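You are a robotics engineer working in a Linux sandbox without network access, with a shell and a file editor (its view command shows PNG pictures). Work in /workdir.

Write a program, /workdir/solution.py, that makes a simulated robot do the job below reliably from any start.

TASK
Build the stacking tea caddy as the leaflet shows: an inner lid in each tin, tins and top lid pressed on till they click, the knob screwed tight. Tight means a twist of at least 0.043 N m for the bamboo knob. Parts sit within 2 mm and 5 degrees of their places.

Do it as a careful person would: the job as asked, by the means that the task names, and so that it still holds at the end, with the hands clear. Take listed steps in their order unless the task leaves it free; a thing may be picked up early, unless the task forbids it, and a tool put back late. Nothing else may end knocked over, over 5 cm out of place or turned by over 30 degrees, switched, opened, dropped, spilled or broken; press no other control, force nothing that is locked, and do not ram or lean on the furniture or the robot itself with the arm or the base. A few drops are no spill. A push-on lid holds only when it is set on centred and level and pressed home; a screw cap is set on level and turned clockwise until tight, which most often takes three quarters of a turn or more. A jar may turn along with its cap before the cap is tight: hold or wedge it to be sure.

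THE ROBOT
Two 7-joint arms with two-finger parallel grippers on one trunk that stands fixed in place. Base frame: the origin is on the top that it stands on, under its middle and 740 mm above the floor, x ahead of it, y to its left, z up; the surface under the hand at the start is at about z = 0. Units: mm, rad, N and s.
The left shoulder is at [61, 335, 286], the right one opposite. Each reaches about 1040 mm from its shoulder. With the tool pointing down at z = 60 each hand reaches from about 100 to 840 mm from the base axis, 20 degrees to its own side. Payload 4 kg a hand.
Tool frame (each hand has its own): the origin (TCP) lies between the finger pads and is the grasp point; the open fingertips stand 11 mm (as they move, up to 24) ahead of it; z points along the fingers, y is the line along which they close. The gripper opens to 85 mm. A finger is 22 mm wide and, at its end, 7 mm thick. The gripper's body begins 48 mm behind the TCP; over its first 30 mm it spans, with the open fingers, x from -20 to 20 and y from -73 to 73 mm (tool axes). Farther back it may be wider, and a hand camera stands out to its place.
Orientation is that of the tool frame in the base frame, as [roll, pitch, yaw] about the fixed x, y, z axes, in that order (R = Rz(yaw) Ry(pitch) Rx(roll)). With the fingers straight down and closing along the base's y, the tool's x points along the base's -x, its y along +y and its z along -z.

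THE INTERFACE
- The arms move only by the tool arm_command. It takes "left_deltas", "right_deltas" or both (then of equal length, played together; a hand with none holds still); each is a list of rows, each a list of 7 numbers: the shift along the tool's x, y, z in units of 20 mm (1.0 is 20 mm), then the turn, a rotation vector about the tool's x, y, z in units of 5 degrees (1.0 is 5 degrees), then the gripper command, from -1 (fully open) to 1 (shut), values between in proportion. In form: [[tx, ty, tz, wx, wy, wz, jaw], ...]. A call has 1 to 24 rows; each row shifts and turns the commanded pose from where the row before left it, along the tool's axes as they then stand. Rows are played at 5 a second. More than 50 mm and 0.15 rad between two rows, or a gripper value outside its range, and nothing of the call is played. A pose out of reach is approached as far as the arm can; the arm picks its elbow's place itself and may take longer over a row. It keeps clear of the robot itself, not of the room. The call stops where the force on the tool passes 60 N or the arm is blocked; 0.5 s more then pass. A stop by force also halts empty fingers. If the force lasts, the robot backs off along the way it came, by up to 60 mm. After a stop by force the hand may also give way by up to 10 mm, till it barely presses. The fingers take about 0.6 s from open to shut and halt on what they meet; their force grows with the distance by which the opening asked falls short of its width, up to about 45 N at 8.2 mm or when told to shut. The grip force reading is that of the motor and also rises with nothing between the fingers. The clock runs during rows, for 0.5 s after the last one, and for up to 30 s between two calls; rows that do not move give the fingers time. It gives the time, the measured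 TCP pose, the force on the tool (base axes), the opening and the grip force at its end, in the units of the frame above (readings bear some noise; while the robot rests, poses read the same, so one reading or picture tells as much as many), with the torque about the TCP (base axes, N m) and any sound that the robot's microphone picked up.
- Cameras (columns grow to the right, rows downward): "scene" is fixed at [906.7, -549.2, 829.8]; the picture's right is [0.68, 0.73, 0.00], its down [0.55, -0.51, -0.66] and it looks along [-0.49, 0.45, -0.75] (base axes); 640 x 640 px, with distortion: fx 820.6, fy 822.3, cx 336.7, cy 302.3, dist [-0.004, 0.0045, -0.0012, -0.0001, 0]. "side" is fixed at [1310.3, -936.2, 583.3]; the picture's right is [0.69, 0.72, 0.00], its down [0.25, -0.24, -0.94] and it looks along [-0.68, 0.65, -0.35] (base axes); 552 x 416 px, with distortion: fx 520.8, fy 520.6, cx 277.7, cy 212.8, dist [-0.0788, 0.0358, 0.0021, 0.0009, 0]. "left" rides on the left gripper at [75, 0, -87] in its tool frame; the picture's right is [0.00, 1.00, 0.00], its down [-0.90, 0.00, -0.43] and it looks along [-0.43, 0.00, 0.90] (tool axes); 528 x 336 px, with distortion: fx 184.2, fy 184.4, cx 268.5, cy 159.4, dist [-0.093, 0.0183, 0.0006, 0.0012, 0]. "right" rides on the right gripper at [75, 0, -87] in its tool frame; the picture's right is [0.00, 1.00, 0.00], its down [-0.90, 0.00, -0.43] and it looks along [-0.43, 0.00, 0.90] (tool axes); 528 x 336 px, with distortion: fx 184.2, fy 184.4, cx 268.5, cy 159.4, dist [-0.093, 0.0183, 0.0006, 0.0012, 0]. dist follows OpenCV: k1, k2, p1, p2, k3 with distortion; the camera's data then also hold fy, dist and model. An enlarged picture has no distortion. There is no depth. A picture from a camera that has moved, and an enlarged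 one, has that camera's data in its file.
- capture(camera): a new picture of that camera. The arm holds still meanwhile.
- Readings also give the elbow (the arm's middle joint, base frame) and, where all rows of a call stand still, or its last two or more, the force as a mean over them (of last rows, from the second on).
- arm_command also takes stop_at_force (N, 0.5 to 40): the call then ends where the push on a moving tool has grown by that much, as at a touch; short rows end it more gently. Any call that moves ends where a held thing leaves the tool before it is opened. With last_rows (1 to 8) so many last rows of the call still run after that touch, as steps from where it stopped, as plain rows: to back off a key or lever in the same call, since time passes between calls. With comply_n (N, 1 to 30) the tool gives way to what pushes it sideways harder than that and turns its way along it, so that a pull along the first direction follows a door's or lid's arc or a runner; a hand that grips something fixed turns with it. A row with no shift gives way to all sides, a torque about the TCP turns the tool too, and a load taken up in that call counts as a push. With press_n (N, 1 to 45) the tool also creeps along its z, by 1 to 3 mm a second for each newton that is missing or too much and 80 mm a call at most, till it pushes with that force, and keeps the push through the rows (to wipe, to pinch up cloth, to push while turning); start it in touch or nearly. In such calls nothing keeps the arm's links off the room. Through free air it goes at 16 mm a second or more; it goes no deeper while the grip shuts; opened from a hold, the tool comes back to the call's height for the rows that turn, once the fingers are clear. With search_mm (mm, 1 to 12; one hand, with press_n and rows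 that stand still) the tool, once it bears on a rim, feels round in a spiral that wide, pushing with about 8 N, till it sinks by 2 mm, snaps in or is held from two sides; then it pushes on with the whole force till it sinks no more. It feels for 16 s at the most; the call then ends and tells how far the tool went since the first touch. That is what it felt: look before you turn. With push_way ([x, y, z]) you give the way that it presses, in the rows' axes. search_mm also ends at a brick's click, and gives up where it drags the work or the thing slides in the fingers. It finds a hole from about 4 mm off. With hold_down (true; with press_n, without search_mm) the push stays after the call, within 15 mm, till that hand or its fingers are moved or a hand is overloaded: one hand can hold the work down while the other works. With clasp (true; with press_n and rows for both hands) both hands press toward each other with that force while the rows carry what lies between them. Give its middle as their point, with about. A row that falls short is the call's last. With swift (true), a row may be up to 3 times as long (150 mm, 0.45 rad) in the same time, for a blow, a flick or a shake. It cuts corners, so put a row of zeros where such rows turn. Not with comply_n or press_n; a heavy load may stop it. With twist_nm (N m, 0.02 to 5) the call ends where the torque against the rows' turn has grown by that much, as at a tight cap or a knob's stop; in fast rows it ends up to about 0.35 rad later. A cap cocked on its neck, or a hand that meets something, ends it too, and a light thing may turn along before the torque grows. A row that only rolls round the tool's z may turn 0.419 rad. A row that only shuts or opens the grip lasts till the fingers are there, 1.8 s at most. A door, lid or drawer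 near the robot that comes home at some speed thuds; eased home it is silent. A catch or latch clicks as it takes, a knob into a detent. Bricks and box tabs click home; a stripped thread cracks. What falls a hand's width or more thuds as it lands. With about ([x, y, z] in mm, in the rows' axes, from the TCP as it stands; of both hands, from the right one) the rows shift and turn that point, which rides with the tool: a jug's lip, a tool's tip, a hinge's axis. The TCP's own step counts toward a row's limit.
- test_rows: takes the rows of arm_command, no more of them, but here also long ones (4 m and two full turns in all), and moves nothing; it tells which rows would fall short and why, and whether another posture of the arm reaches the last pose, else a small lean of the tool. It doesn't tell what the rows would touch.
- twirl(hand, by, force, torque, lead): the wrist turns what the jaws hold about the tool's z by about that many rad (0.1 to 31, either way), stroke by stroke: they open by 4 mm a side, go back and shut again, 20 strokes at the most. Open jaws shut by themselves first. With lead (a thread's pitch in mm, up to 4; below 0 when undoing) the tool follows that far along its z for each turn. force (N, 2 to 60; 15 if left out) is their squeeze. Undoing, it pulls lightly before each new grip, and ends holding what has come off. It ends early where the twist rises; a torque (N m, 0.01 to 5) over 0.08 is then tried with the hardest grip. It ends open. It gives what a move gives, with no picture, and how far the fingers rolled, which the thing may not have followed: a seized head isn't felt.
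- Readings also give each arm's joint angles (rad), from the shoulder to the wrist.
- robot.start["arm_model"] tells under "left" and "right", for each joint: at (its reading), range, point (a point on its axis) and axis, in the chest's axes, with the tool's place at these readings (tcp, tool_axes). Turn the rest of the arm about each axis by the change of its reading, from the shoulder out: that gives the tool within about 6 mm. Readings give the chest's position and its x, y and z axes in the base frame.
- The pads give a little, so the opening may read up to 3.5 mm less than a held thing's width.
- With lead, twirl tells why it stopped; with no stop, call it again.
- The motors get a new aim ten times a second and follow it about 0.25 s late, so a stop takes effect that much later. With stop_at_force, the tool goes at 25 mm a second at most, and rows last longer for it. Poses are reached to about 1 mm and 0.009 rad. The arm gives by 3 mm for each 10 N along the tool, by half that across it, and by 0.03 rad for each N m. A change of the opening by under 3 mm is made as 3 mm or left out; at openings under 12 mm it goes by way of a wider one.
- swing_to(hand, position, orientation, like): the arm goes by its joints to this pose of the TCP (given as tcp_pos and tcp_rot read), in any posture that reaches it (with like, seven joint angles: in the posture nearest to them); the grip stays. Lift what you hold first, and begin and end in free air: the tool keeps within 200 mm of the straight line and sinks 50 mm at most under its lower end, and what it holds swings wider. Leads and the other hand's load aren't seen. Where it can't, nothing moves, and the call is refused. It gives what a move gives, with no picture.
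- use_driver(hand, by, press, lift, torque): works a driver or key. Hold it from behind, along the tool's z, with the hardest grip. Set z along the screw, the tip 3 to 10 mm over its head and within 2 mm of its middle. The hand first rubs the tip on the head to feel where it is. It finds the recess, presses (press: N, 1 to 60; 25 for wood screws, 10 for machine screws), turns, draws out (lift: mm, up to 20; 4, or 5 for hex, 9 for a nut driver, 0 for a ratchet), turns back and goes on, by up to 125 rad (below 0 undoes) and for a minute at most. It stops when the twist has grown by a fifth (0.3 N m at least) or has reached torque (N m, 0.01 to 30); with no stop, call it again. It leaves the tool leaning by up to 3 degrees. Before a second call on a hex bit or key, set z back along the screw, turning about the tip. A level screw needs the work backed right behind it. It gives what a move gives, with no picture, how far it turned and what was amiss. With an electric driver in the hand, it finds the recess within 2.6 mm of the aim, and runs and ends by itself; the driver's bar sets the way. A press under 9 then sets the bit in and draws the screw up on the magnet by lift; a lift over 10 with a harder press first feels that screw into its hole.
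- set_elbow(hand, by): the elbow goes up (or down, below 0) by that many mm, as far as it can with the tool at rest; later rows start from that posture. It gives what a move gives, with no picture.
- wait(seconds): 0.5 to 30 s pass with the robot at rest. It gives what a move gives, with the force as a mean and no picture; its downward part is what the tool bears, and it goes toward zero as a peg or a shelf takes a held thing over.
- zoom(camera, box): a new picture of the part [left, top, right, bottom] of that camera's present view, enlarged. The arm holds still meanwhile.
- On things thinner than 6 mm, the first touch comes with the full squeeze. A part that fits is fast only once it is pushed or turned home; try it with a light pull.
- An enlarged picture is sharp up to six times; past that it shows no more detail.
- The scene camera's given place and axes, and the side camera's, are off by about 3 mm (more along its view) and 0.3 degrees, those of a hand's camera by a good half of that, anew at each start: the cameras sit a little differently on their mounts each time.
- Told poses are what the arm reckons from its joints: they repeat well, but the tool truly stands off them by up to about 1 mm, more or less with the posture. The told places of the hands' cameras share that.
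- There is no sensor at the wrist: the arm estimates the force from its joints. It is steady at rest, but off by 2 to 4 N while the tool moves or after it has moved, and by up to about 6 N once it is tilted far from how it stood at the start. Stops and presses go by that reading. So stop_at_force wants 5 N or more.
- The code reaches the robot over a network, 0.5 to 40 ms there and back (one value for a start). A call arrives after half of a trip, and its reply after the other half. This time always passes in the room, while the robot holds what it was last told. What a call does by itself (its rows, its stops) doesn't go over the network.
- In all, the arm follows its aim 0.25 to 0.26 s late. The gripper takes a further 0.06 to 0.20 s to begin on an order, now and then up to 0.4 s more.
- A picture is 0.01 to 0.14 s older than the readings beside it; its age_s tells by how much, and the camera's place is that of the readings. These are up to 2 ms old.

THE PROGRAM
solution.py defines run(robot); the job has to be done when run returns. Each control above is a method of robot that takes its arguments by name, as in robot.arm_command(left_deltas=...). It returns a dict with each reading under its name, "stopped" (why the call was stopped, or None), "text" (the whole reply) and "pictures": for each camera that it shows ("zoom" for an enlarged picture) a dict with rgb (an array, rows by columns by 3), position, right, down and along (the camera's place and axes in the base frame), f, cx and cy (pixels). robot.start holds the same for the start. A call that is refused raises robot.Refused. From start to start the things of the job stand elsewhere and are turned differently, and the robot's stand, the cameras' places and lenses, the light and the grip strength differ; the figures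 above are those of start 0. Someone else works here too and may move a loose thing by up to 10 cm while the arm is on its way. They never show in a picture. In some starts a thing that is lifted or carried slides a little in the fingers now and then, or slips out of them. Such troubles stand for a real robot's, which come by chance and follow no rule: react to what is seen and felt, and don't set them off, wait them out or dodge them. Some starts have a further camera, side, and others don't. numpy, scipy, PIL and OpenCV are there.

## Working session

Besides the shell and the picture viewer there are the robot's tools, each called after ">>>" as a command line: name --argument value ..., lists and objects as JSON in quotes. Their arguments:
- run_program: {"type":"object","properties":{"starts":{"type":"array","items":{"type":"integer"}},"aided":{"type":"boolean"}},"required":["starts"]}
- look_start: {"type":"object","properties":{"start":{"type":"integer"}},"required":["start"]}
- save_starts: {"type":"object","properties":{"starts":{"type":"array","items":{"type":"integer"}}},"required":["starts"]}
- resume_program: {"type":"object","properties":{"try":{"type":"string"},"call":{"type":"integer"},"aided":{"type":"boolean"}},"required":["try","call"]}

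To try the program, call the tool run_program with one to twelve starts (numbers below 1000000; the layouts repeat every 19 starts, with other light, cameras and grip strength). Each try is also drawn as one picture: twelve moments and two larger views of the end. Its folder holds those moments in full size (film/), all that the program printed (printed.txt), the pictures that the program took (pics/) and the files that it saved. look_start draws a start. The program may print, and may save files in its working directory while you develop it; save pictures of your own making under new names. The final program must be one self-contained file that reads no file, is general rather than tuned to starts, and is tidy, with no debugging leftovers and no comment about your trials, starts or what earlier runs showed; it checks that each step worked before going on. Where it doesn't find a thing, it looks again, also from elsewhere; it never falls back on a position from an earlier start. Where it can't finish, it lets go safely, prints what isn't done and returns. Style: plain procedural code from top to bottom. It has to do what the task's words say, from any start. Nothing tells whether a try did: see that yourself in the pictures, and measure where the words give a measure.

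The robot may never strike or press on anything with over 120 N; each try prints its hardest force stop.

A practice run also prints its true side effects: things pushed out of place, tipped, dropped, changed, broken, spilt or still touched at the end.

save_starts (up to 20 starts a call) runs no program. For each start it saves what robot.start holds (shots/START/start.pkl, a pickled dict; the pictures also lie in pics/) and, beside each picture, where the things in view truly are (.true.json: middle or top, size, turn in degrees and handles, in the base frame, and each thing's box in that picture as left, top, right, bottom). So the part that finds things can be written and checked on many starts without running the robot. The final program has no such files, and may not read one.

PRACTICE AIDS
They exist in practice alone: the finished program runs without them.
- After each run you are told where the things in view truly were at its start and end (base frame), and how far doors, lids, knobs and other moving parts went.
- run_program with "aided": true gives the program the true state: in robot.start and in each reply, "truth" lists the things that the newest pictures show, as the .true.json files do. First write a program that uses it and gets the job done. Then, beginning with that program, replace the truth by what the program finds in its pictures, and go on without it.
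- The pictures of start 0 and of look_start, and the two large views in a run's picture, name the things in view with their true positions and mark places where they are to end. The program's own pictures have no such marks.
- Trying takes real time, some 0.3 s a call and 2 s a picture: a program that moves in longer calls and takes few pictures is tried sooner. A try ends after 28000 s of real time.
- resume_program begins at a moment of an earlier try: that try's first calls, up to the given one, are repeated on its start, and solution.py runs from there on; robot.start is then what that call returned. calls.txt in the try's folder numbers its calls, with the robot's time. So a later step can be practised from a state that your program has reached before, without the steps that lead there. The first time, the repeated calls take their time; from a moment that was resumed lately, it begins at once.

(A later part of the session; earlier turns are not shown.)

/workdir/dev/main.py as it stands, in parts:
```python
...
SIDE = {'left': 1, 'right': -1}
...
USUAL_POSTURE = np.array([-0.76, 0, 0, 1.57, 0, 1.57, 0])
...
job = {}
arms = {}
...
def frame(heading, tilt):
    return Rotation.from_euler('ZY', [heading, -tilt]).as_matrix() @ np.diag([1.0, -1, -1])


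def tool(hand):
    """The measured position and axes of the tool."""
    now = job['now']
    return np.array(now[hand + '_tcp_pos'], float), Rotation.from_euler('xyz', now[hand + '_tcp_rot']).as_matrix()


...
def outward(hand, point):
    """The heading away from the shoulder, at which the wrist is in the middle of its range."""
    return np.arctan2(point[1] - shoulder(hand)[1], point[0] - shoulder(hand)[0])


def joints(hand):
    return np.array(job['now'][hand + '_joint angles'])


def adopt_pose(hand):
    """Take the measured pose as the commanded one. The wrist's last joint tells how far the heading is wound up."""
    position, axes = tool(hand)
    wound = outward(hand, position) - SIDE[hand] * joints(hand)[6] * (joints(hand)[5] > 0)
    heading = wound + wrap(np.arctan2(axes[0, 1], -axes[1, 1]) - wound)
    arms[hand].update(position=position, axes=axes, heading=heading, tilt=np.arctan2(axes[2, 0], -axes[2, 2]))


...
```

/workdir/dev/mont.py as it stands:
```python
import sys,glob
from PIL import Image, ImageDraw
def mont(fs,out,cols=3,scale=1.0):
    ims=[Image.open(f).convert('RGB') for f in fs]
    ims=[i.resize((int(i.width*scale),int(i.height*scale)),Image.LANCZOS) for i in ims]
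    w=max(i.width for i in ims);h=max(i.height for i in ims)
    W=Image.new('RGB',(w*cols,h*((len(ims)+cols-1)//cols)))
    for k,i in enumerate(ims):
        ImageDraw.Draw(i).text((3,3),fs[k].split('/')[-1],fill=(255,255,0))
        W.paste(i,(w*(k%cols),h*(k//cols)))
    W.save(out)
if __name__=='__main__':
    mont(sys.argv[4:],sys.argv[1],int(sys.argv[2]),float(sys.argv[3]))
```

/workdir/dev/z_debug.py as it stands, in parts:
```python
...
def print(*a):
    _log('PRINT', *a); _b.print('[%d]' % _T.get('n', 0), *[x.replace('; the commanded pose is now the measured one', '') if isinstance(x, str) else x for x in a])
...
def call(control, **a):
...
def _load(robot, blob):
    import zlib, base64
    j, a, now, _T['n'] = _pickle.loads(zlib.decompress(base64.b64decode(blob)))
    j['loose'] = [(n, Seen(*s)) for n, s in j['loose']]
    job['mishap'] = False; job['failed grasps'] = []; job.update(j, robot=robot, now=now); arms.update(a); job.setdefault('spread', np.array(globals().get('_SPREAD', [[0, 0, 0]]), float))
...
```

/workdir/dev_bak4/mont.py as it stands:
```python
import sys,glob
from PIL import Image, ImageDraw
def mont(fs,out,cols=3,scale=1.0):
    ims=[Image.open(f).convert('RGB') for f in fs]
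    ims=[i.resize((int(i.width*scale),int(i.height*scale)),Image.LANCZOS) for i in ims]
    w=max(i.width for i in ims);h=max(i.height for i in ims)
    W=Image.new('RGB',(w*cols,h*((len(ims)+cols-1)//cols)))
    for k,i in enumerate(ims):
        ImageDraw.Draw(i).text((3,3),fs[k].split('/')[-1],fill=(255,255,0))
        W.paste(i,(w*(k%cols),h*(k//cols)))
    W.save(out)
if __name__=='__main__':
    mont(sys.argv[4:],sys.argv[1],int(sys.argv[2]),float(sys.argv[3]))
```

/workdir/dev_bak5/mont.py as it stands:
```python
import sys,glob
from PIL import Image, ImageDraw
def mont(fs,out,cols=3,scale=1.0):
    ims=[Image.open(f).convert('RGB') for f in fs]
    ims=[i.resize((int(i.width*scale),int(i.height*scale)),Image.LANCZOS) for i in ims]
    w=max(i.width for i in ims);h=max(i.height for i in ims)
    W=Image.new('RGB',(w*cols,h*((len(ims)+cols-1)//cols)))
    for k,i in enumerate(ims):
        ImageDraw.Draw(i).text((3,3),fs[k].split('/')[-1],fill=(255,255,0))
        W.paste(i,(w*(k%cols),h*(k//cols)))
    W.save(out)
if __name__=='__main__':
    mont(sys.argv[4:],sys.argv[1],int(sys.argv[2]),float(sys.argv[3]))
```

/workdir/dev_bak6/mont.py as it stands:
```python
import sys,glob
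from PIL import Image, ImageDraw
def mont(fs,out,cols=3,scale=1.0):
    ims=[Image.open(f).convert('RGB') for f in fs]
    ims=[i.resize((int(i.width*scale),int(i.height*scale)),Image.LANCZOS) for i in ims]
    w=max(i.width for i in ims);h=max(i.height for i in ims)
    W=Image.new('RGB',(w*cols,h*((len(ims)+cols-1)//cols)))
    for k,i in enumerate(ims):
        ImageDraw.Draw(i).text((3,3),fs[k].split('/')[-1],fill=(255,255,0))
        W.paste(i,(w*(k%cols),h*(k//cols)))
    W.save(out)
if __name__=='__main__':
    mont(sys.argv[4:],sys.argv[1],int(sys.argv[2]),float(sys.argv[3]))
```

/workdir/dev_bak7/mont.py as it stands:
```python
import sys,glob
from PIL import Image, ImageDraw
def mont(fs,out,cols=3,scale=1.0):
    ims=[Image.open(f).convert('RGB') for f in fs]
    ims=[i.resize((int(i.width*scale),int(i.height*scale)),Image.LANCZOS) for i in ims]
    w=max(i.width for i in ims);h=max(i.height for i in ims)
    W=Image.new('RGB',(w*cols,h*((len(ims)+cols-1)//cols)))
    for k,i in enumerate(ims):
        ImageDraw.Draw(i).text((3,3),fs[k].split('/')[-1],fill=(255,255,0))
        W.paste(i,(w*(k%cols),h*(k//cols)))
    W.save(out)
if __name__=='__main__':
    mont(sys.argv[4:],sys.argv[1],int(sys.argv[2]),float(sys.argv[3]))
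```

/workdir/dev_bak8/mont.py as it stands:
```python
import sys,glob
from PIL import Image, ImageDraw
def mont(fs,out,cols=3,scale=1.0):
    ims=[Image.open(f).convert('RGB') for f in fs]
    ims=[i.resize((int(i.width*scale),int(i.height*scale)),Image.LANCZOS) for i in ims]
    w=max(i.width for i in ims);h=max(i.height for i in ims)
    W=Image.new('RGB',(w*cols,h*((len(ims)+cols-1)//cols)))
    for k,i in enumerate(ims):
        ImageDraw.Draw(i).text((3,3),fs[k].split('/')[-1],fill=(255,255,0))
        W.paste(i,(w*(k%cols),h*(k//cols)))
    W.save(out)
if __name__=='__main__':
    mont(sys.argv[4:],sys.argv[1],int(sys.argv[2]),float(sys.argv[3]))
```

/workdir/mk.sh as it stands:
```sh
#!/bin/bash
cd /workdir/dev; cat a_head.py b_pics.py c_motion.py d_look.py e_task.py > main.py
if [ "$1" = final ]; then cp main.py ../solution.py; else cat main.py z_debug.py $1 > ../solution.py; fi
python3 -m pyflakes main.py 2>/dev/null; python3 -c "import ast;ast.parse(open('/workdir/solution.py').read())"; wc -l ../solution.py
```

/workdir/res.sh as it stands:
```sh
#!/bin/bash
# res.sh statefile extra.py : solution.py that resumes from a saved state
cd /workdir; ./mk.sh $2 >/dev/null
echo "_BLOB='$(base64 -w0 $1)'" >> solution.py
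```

```bash
cd /workdir; cut -c1-230 runs/083_start4004/log.txt
```

```text
[221 364]   see knob m 0.44 [592.2   5.2  14. ] tilt 90.0 
[221 364] GRASP knob left [586.2  -1.6  28.2] turn -99 tilt -25 
[227 383]   elbow left ([330.1, 501.9, 559.0], [-0.536, 0.878, -1.326, 2.251, 0.298, -0.188, 0.735]) -> [221.0, 295.1, 673.1] [0.246, 0.403, -0.079, 2.274, 1.283, -0.908, -0.478]
[229 384]   held knob m 0.66 moved [-1.6  0.   0. ] pitch 0.8 w 26.9 
[233 389]   feel True [-0.6 -0.4  6. ] F [ 1.4 -0.4 -2.4]
[234 390] PRINT heard: thud
[234 390]   !! heard: thud
[237 396]   stack left knob m 0.15 [419.3 -49.9   0. ] tilt 6.9  J [ 0.8  2.7 -1.4]
[239 398]   stack left knob m 0.18 [416.1 -55.2  -5.8] tilt 2.7  J [ 1.6  2.2 -1.7]
[241 402]   stack left knob m 0.14 [414.  -49.4  -4.4] tilt 5.0  J [ 1.3  2.4 -1.6]
[243 404]   stack left top lid m 0.59 [418.4 -49.1  -0.7] tilt 0.3  J [ 1.4  2.3 -1.6]
[245 410]   swing left [0.571, 0.414, 1.932, 1.609, 2.752, -1.682, -2.56]
[245 410]   swing left [0.571, 0.414, 1.932, 1.609, 2.752, -1.682, -2.56]
[245 410]   swing left [0.571, 0.414, 1.932, 1.609, 2.752, -1.682, -2.56]
[246 410] capture scene
[247 410]   see knob m 0.45 [226.9  92.7  14. ] tilt 90.0 
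[250 418]   stack left top lid m 0.59 [418.2 -49.4  -0.7] tilt 0.2  J [ 1.6  2.2 -1.7]
[252 423]   see knob m 0.33 [233.7 102.5  14. ] tilt 90.0 
[252 423] GRASP knob left [238.1 110.2  28.2] turn -69 tilt 24 
[256 436]   !! left hand out of reach, approached as far as the arm can: row 22 (row 22: joint 6, 7 at its end (1 is at the shoulder); short by 5.0 mm and 0.052 rad)
[257 436]   !! left hand out of reach, approached as far as the arm can: row 1 (row 1: joint 6, 7 at its end (1 is at the shoulder); short by 9.0 mm and 0.122 rad)
[257 436] PRINT knob: a pose was out of reach
[258 437]   !! left hand out of reach, approached as far as the arm can: row 1 (row 1: joint 6, 7 at its end (1 is at the shoulder); short by 22.0 mm and 0.0 rad)
[260 439] PRINT heard: thud
[260 439]   !! heard: thud
[261 440]   !! left hand out of reach, approached as far as the arm can: row 1 (row 1: joint 6, 7 at its end (1 is at the shoulder); short by 22.0 mm and 0.0 rad)
[261 440] PRINT heard: thud
[261 440]   !! heard: thud
[262 442] PRINT heard: thud
[262 442]   !! heard: thud
[264 443]   stack left knob m 0.15 [421.  -47.4  -2.1] tilt 7.4  J [ 1.2  2.5 -1.5]
[266 446]   stack left knob m 0.17 [416.1 -54.8  -5.8] tilt 4.6  J [ 1.5  2.2 -1.7]
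[268 449]   stack left knob m 0.13 [412.1 -52.9  -2. ] tilt 7.4  J [ 1.3  2.4 -1.6]
[270 451]   stack left top lid m 0.58 [418.3 -49.4  -0.5] tilt 0.2  J [ 1.4  2.3 -1.6]
[272 458]   swing left [0.578, 0.415, 1.936, 1.611, 2.754, -1.676, -2.56]
[272 458]   swing left [0.578, 0.415, 1.936, 1.611, 2.754, -1.676, -2.56]
[274 473] capture scene
[275 473] capture side
[277 476] capture left
[280 483] capture right
[281 483]   see knob m 0.08 [1038.8  213.7   12.5] tilt 0.0 
[282 488]   swing right [-1.178, 0.023, -0.422, 1.571, 0.012, 1.548, -0.01]
[285 493] capture left
[288 499] capture right
[291 506] capture left
[294 514] capture right
[294 514] PRINT knob: the knob is nowhere to be seen
[298 521]   stack right knob m 0.13 [414.7 -44.7  -3.1] tilt 6.1  J [-1.   0.5  1.3]
[300 524]   stack right knob m 0.14 [418.9 -50.   -0.6] tilt 6.2  J [-1.1  0.6  1.4]
[302 527]   stack right knob m 0.19 [423.3 -47.8   7.1] tilt 5.3  J [-0.8  0.4  1.3]
[304 529]   stack right top lid m 0.58 [417.7 -50.5  -0.7] tilt 0.1  J [-1.   0.5  1.3]
[306 535] PRINT LOW [406.8, 161.9, 455.0, 223] [318.9, -386.9, 613.0, 296]
```

```bash
cd /workdir; grep -n -i "swing\|refus" runs/083_start4004/calls.txt | head; sed -n '222,240p' runs/083_start4004/calls.txt; python3 dev/mont.py dev/o.png 3 0.8 $(ls runs/083_start4004/pics/*zoom.png | head -3)
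```

```text
5:5 18.3 s swing_to
168:168 277.2 s swing_to
273:273 473.3 s swing_to
283:283 490.3 s swing_to
222 368.3 s arm_command
223 370.6 s arm_command
224 371.7 s arm_command
225 377.0 s arm_command
226 378.4 s arm_command
227 382.7 s set_elbow
228 383.8 s arm_command
229 383.8 s zoom
230 385.1 s arm_command
231 386.1 s arm_command
232 387.3 s arm_command
233 389.2 s arm_command
234 390.1 s arm_command
235 394.6 s arm_command
236 395.7 s arm_command
237 395.7 s zoom
238 398.1 s arm_command
239 398.1 s zoom
240 401.5 s arm_command
```

View /workdir/dev/o.png

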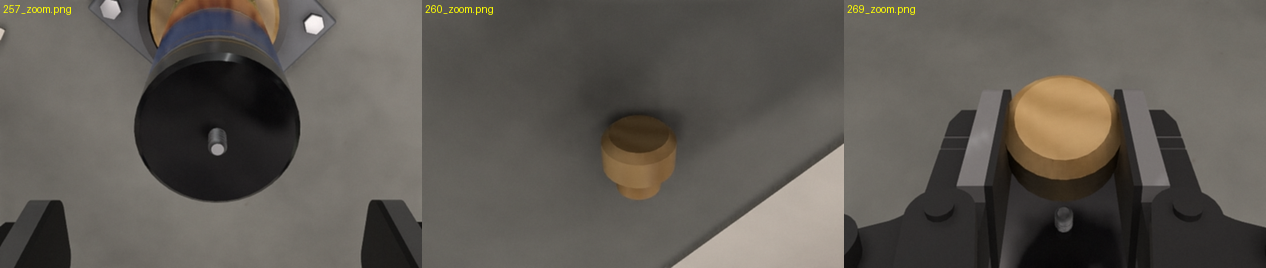

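```bash
cd /workdir; cat > dev/x21.py <<'E'
def run(robot):
    _load(robot, _BLOB)
    job['now'] = robot.start
    adopt_pose('right'); adopt_pose('left')
    hand = 'left'; print(joints(hand), tool(hand)[0], arms[hand]['heading'])
    position = np.array([290, 550.0 * SIDE[hand], 390]); heading = outward(hand, position)
    for d in ([0, 0, 0], [0, 0, 50], [0, 0, 100], [0, 0, 160], [60, 0, 100], [120, 0, 100], [100, -100, 100], [0, 80, 100]):
        try:
            call('swing_to', hand=hand, position=(position + d).tolist(), like=USUAL_POSTURE.tolist(), orientation=Rotation.from_matrix(frame(heading, 0)).as_euler('xyz').tolist())
            print(d, 'ok', joints(hand)); break
        except Trouble as t: print(d, t)
E
ls runs/083_start4004/*.bin; ./res.sh runs/083_start4004/state_243_knob189.bin x21.py; grep -h "  swing" runs/0{64,76,78,79}_start*/log.txt | awk '{print $1,$2}' | uniq -c | awk '{print $1}' | sort | uniq -c
```

```text
runs/083_start4004/state_219_knob189.bin
runs/083_start4004/state_245_knob189.bin
runs/083_start4004/state_273_knob189.bin
    124 1
      1 2base64: runs/083_start4004/state_243_knob189.bin: No such file or directory
```

>>> resume_program --try "runs/083_start4004" --call 245

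```text
start 4004: the program crashed; ended at 410 s after 0 calls; force stops 0; side effects: none; picture: runs/084_start4004/film.png
truly, at the start (base frame, mm): inner lid middle [258.0, -115.0, 8.0], turned -28.0 degrees; inner lid middle [101.0, -95.0, 8.0], turned -61.0 degrees; inner lid middle [561.0, -160.0, 8.0], turned 36.0 degrees; green stacking tin middle [455.0, -173.0, 29.0], turned -73.0 degrees; red stacking tin middle [377.0, 117.0, 29.0], turned 158.0 degrees; blue stacking tin middle [240.0, 6.0, 29.0], turned -44.0 degrees; top lid middle [631.0, -53.0, 17.0], turned -8.0 degrees; bamboo knob middle [591.0, 4.0, 14.0], turned 139.0 degrees; bamboo caddy foot middle [420.0, -50.0, 19.0], turned 0.0 degrees; leaflet middle [697.0, 235.0, 20.0], turned 11.0 degrees
truly, at the end (base frame, mm): green stacking tin middle [419.0, -51.0, 51.0], turned -87.0 degrees; red stacking tin middle [419.0, -51.0, 99.0], turned 141.0 degrees; blue stacking tin middle [419.0, -51.0, 147.0], turned -68.0 degrees; top lid middle [419.0, -51.0, 183.0], turned -21.0 degrees; bamboo knob middle [352.0, 171.0, 13.0], turned 156.0 degrees
Traceback (most recent call last):
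  File "solution.py", line 1363, in run
    _load(robot, _BLOB)
    ~~~~~^^^^^^^^^^^^^^
  File "solution.py", line 1339, in _load
    j, a, now, _T['n'] = _pickle.loads(zlib.decompress(base64.b64decode(blob)))
                                       ~~~~~~~~~~~~~~~^^^^^^^^^^^^^^^^^^^^^^^^
zlib.error: Error -5 while decompressing data: incomplete or truncated stream
```

```bash
cd /workdir; ls; ls dev; wc -l dev/[a-e]_*.py; cat mk.sh res.sh; cat dev/a_head.py dev/c_motion.py
```

```text
common.py
dev
dev_bak1
dev_bak2
dev_bak3
dev_bak4
dev_bak5
dev_bak6
dev_bak7
dev_bak8
mk.sh
pics
res.sh
runs
shots
solution.py
start0
a_head.py
b_pics.py
c_motion.py
d_look.py
dbg.py
det.py
e1.py
e10.py
e11.py
e12.py
e2.py
e3.py
e4.py
e5.py
e6.py
e7.py
e8.py
e9.py
e_task.py
ed.py
geo.py
kin.py
lib0.py
lib1.py
lib2.py
main.py
main_old.py
mont.py
mount.npy
o.png
pic.py
pj.py
t1.py
t11.py
t12.py
t13.py
t14.py
t15.py
t16.py
t17.py
t2.py
t3.py
t4.py
t5.py
t6.py
t7.py
t8.py
t9.py
vd.py
vis.py
x1.py
x10.py
x11.py
x12.py
x13.py
x14.py
x15.py
x16.py
x17.py
x18.py
x19.py
x2.py
x20.py
x21.py
x3.py
x4.py
x5.py
x6.py
x7.py
x8.py
x9.py
z_debug.py
   89 dev/a_head.py
  212 dev/b_pics.py
  250 dev/c_motion.py
  185 dev/d_look.py
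  521 dev/e_task.py
 1257 total
#!/bin/bash
cd /workdir/dev; cat a_head.py b_pics.py c_motion.py d_look.py e_task.py > main.py
if [ "$1" = final ]; then cp main.py ../solution.py; else cat main.py z_debug.py $1 > ../solution.py; fi
python3 -m pyflakes main.py 2>/dev/null; python3 -c "import ast;ast.parse(open('/workdir/solution.py').read())"; wc -l ../solution.py
#!/bin/bash
# res.sh statefile extra.py : solution.py that resumes from a saved state
cd /workdir; ./mk.sh $2 >/dev/null
echo "_BLOB='$(base64 -w0 $1)'" >> solution.py
"""Builds the stacking tea caddy: three tins with inner lids, the top lid and the screwed-on knob.

Lengths are in mm, angles in rad. A hand's pose is (position, heading, tilt): the heading is the side that its
camera stands out to, and a tilt above 0 points the fingers that way. A part's pose is the middle of its
underside (origin) and its axes.
"""
from collections import namedtuple
from contextlib import suppress
from itertools import product

import cv2
import numpy as np
from scipy.spatial.transform import Rotation

# Turned shapes as (radius, height): the section, the rings that show as edges, those that show only from below,
# and the upright walls. rests: the leans, in degrees, at which the shape can lie on the table.
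SHAPES = {
    'foot': dict(section=[(0, 6), (50, 6), (50, 14.5), (42, 14.5), (42, 19.4), (39, 22.2), (26, 22.2), (26, 30.3),
                          (25, 31.2), (0, 31.2)],
                 rings=[(42, 19.4), (39, 22.2), (26, 22.2), (26, 30.3), (25, 31.2)],
                 below=[], walls=[], rests=[]),
    'tin': dict(section=[(0, 19), (26.4, 19), (26.4, 0), (28.4, 0), (28.4, 47.6), (25.8, 48), (25.8, 57), (24.6, 57),
                         (24.6, 21), (0, 21)],
                rings=[(28.5, 0), (28.5, 2.5), (28.1, 47.8), (26, 48), (25.8, 57), (24.6, 57)],
                below=[(26.8, 0), (26.4, 19)], walls=[(28.4, 0, 48), (25.8, 48, 57)], rests=[90, 180]),
    'inner': dict(section=[(0, 0), (24.4, 0), (24.4, 6), (25.6, 6), (25.6, 7.2), (23, 7.2), (23, 1.2), (6.5, 1.2),
                           (6.5, 15.4), (5.4, 16.4), (0, 16.4)],
                  rings=[(25.7, 7), (23, 7.2), (23, 1.2), (6.5, 1.5), (6.5, 15.4)],
                  below=[(23.3, 0)], walls=[(6.5, 1.2, 15.4)], rests=[154, 180]),
    'top': dict(section=[(0, 21), (26.6, 21), (26.6, 0), (28.6, 0), (28.6, 21), (26.6, 23), (3, 23), (3, 32), (2, 33),
                         (0, 33)],
                rings=[(28.6, 0), (28.6, 2.5), (28.6, 21), (26.6, 23), (3, 23.2), (3, 32), (2, 33)],
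                below=[(27, 0), (26.6, 21)], walls=[(28.6, 0, 21), (3, 23, 32)], rests=[90, 158]),
    'knob': dict(section=[(0, 0), (9, 0), (9, 7.5), (14, 11), (14, 22), (11, 25), (0, 25)],
                 rings=[(9, 0), (14, 11), (14, 22), (11, 25)],
                 below=[(3.3, 0), (9, 7.5)], walls=[(9, 0, 7.5), (14, 11, 22)], rests=[62, 90, 180]),
}

# ring: a (radius, height) that has the colour; patch: least and largest area of that colour in view; match: how
# well its outline has to fit a picture of the table (bamboo stands out least).
Part = namedtuple('Part', 'shape radius height colour ring patch match')
PARTS = {
    'foot': Part('foot', 62, 31, 'bamboo', (33, 22.2), (1500, 9000), 0.33),
    'green tin': Part('tin', 28.5, 57, 'green', (28.4, 25), (200, 5000), 0.33),
    'red tin': Part('tin', 28.5, 57, 'red', (28.4, 25), (200, 5000), 0.33),
    'blue tin': Part('tin', 28.5, 57, 'blue', (28.4, 25), (200, 5000), 0.33),
    'top lid': Part('top', 28.5, 33, 'dark', (28.6, 14), (300, 5000), 0.33),
    'knob': Part('knob', 14, 25, 'bamboo', (12.5, 23.5), (200, 1300), 0.22),
    'inner lid': Part('inner', 26, 16.4, 'dark', (6.5, 10), (50, 900), 0.33),
}

# level: the height on the part at which the pads take it; depth: how far ahead of the TCP that point lies;
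# floor: the lowest that a fingertip may go; proud: how far above its place the part rests until it is pressed or
# screwed home; press: the opening and the height at which the fingertips press it home.
Grip = namedtuple('Grip', 'width opening level depth floor proud press')
GRIPS = {
    'tin': Grip(57, 73, 36, 6, 3, 2, (1, 21)),
    'inner': Grip(13, 25, 11, 19, 3.5, 0, None),
    'rim': Grip(51, 67, 4, 13, 2.5, 0, None),
    'top': Grip(57, 73, 12, 10, 2.5, 2, (36, 23)),
    'knob': Grip(28, 44, 16.5, 12, 2.5, 6.5, None),
}

# How a part goes on edge first. radius: that of its edge; dip: the edge's height over its seat while it slides;
# clear, push, end: how far outward of its place the edge is as it dips, as it bears on the wall, and at the end.
Entry = namedtuple('Entry', 'radius dip clear push end')
PLUG, SKIRT = Entry(24.4, 2, -4, 3.5, 0), Entry(26.5, 5, 4, -1.2, -0.6)

# The leaflet's steps, each with the height of the part's underside in the finished caddy.
STEPS = [('foot', 0), ('green tin', 22), ('inner lid', 73), ('red tin', 70), ('inner lid', 121), ('blue tin', 118),
         ('inner lid', 169), ('top lid', 166), ('knob', 189)]

SIDE = {'left': 1, 'right': -1}
OTHER = {'left': 'right', 'right': 'left'}
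UP = np.array([0, 0, 1.0])
USUAL_POSTURE = np.array([-0.76, 0, 0, 1.57, 0, 1.57, 0])
FAIR_MATCH, GOOD_MATCH, SURE_MATCH = 0.25, 0.33, 0.42
HOME = 1.6  # how far above its height a part may be felt and still count as down in its seat
TIGHT = 0.07  # N m: the 0.043 that the knob needs, and a margin for the noise of the readings

Seen = namedtuple('Seen', 'match origin axes')
job = {}
arms = {}


class Trouble(Exception):
    """A step did not go as planned."""


# ---------------------------------------------------------------- moving

def call(control, **arguments):
    """Use one of the robot's controls, keep its readings, and count the joints that click shut or pop open."""
    try:
        reply = getattr(job['robot'], control)(**arguments)
    except job['robot'].Refused as refusal:
        raise Trouble(f'{control} was refused: {refusal}')
    if 'clock' in reply:
        job['now'] = reply
    for line in reply['text'].splitlines():
        if line.startswith('heard'):
            job['clicks'] += line.count('snap') - line.count('pop')
    return reply


def wrap(angle):
    return (angle + np.pi) % (2 * np.pi) - np.pi


def frame(heading, tilt):
    return Rotation.from_euler('ZY', [heading, -tilt]).as_matrix() @ np.diag([1.0, -1, -1])


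def tool(hand):
    """The measured position and axes of the tool."""
    now = job['now']
    return np.array(now[hand + '_tcp_pos'], float), Rotation.from_euler('xyz', now[hand + '_tcp_rot']).as_matrix()


def force(hand):
    now = job['now']
    return np.array(now.get(hand + '_mean force', now[hand + '_force']), float)


def width(hand):
    return job['now'][hand + '_gripper_width']


def fingertip(opening):
    """How far the fingertips stand ahead of the TCP."""
    return 24 - 13 * (opening / 85) ** 2.6


def shoulder(hand):
    return np.array([60, 330.0 * SIDE[hand], 286])


def outward(hand, point):
    """The heading away from the shoulder, at which the wrist is in the middle of its range."""
    return np.arctan2(point[1] - shoulder(hand)[1], point[0] - shoulder(hand)[0])


def joints(hand):
    return np.array(job['now'][hand + '_joint angles'])


def adopt_pose(hand):
    """Take the measured pose as the commanded one. The wrist's last joint tells how far the heading is wound up."""
    position, axes = tool(hand)
    wound = outward(hand, position) - SIDE[hand] * joints(hand)[6] * (joints(hand)[5] > 0)
    heading = wound + wrap(np.arctan2(axes[0, 1], -axes[1, 1]) - wound)
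    arms[hand].update(position=position, axes=axes, heading=heading, tilt=np.arctan2(axes[2, 0], -axes[2, 2]))


def wrist(position, heading, tilt):
    return position - 309 * frame(heading, tilt)[:, 2]


def stretch(hand, pose):
    return np.linalg.norm(wrist(*pose) - shoulder(hand))


def reaches(hand, position, heading, tilt):
    """Whether the arm gets there with its elbow up and room to spare in its elbow and wrist."""
    joint = wrist(position, heading, tilt)
    distance, bearing = np.linalg.norm(joint - shoulder(hand)), outward(hand, joint)
    if not 265 < distance < 718 or abs(heading - bearing) > 2.4:
        return False
    pitch = np.arcsin((joint - shoulder(hand))[2] / distance)
    pitch -= np.arccos((314 ** 2 + distance ** 2 - 421 ** 2) / (2 * 314 * distance))
    return circle(np.cos(pitch), np.sin(pitch), [bearing])[0] @ frame(heading, tilt)[:, 2] > np.cos(1.9)


def play(hand, rows, **options):
    """Play the rows. Gives 'touched', 'done', or 'cut' if the call ended as open fingers came off something."""
    short = False
    for first in range(0, len(rows), 24):
        reply = call('arm_command', **{hand + '_deltas': rows[first:first + 24]}, **options)
        short = short or 'out of reach' in reply['text']
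        if reply['stopped'] and 'as much as was asked' in reply['text']:
            return 'touched'
        if reply['stopped']:
            adopt_pose(hand)
            if arms[hand]['opening'] > 0 and 'left the tool' in reply['text']:
                return 'cut'
            raise Trouble(reply['stopped'])
    position, axes = tool(hand)
    if short and max(np.linalg.norm(position - arms[hand]['position']),
                     100 * np.linalg.norm(axes - arms[hand]['axes'])) > 6:
        adopt_pose(hand)
        raise Trouble('a pose was out of reach')
    return 'done'


def grip_row(hand):
    return [0, 0, 0, 0, 0, 0, 1 - 2 * arms[hand]['opening'] / 85]


def grip(hand, opening):
    arms[hand]['opening'] = opening
    play(hand, [grip_row(hand)])


def follow(hand, poses, step=35, turn=0.13, loaded=False, **options):
    """Go through the poses and come to rest; True if a touch stopped it. Unless the hand is loaded, its offset
    at rest is averaged into the commanded pose, so that later moves make up for it."""
    arm, rows = arms[hand], []
    start, start_axes = arm['position'], arm['axes']
    for position, heading, tilt in poses:
        shift, swing = position - arm['position'], np.array([heading - arm['heading'], tilt - arm['tilt']])
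        count = int(max(1, np.ceil(np.linalg.norm(shift) / step), np.ceil(np.linalg.norm(swing) / turn)))
        for left in range(count - 1, -1, -1):
            axes = frame(*([heading, tilt] - swing * left / count))
            rotation = np.degrees(Rotation.from_matrix(arm['axes'].T @ axes).as_rotvec())
            rows.append([*map(float, np.r_[shift / count @ arm['axes'] / 20, rotation / 5]), grip_row(hand)[6]])
            arm['axes'] = axes
        arm.update(position=np.array(position, float), heading=heading, tilt=tilt)
    outcome = play(hand, rows + [grip_row(hand)] * (0 if options else 2), **options)
    position, axes = tool(hand)
    if outcome == 'cut':
        return follow(hand, poses, step, turn, loaded, **options)
    if outcome == 'touched' and len(poses) > 1:
        adopt_pose(hand)
    elif outcome == 'touched':
        way = (arm['position'] - start) / np.linalg.norm(arm['position'] - start)
        arm['position'] = start + way * ((position - start) @ way)
    elif not loaded and not options:
        arm['position'] = arm['position'] + 0.6 * (position - arm['position'])
        if Rotation.from_matrix(start_axes.T @ arm['axes']).magnitude() > 0.05:
            arm['axes'] = Rotation.from_matrix([axes, arm['axes']]).mean([0.3, 0.7]).as_matrix()
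    return outcome == 'touched'


def move(hand, position, **options):
    return follow(hand, [(position, arms[hand]['heading'], arms[hand]['tilt'])], **options)


def carrying(point, goal, heading, tilt):
    """The pose of the hand that brings a point of the tool's frame to the goal."""
    return goal - frame(heading, tilt) @ point, heading, tilt


def feel(hand, position, step=3):
    """Go straight to the position unless something is touched first; True if it was."""
    return move(hand, position, step=step, stop_at_force=7)


def settle(hand, position):
    """Come down to the position in steps. The arm ignores a small correction unless it is part of a longer move."""
    for rise in (9, 4.5, 0):
        move(hand, position + rise * UP)


def caddy_height():
    return max(base + PARTS[name].height for name, base in STEPS[:job['done']]) + 4


def gate(hand):
    """The pose high beside the caddy by which the hand comes to the work and leaves it."""
    position = np.r_[0.5 * (job['axis'][hand][:2] + [380, 150 * SIDE[hand]]), 335]
    return position, outward(hand, position), 0


def travel(hand, position, heading, tilt, hanging=20):
    """Go to a pose low over the loose parts and high over the caddy. The load hangs that far below the TCP.
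    A steeply tilted hand arrives higher and lifts its elbow first, to keep the arm over what stands beside the work."""
    arm, steep = arms[hand], abs(tilt) > 0.5
    arrival = position + UP * steep * np.clip(310 - wrist(position, heading, tilt)[2], 0, 60)
    if arm['parked']:
        park(OTHER[hand])
        arm['parked'] = False
        follow(hand, [gate(hand)])
    start = np.r_[arm['position'], arm['heading'], arm['tilt']]
    end = np.r_[arrival, heading, tilt]
    poses = []
    for share in np.linspace(0, 1, int(np.linalg.norm(end[:2] - start[:2]) / 30) + 2):
        pose = start + share * (end - start)
        beyond = max(0, np.linalg.norm(pose[:2] - job['axis'][hand][:2]) - 170)
        lowest = max(80, caddy_height() + 35 - 1.5 * beyond) + hanging
        point = np.r_[pose[:2], max(pose[2], lowest)]
        tilts = pose[4] + np.radians(sorted(range(-50, 51, 5), key=abs))
        poses.append((point, pose[3], next((way for way in tilts if reaches(hand, point, pose[3], way)), pose[4])))
    follow(hand, poses + [(arrival, heading, tilt)])
    if steep:
        with suppress(Trouble):
            call('set_elbow', hand=hand, by=200)
        follow(hand, [(position, heading, tilt)])


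def park(hand):
    """Take the hand up and out to its own side, clear of the work, and bring its arm back to the usual posture."""
    arm = arms[hand]
    if arm['parked']:
        return
    if arm['position'][2] < 330 and job['axis']:
        travel(hand, *gate(hand))
    position = np.array([290, 550.0 * SIDE[hand], 390])
    heading = outward(hand, position)
    follow(hand, [(np.r_[arm['position'][:2], max(arm['position'][2], 335)], arm['heading'], arm['tilt']),
                  (position, heading, 0)])
    arm['parked'] = True
    for rise in (0, 50, 100):
        if np.abs(joints(hand) - USUAL_POSTURE).max() > 0.4:
            with suppress(Trouble):
                call('swing_to', hand=hand, position=(position + rise * UP).tolist(), like=USUAL_POSTURE.tolist(),
                     orientation=Rotation.from_matrix(frame(heading, 0)).as_euler('xyz').tolist())
                adopt_pose(hand)
                break


def touch_top(hand, opening, level):
    """Lower the fingertips onto the caddy. Gives how far above the level they meet it."""
    grip(hand, opening)
    touch = job['axis'][hand] + UP * (level + fingertip(opening))
    settle(hand, touch + 12 * UP)
    arms[hand]['idle force'] = force(hand)
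    feel(hand, touch - 4 * UP)
    return tool(hand)[0][2] - touch[2]


def clicks_missing():
    """How many joints of the caddy, as far as it is built, have not been heard to shut."""
    return sum(PARTS[name].shape in ('tin', 'top') for name, _ in STEPS[:job['done']]) - job['clicks']


def press(hand):
    """Push down, giving way sideways, until all joints are shut or the push reaches 50 N; then lift off."""
    arm = arms[hand]
    start = arm['position']
    down = -circle(0.25, 1, [outward(hand, start)])[0]
    for _ in range(18):
        load = force(hand) - arm['idle force']
        if clicks_missing() <= 0 or load[2] > 50:
            break
        move(hand, arm['position'] + 2.4 * down + np.clip(0.3 * load, -1, 1) * [1, 1, 0], loaded=True)
    move(hand, start + 3 * UP, step=4, loaded=True)
    move(hand, start + 45 * UP)
```

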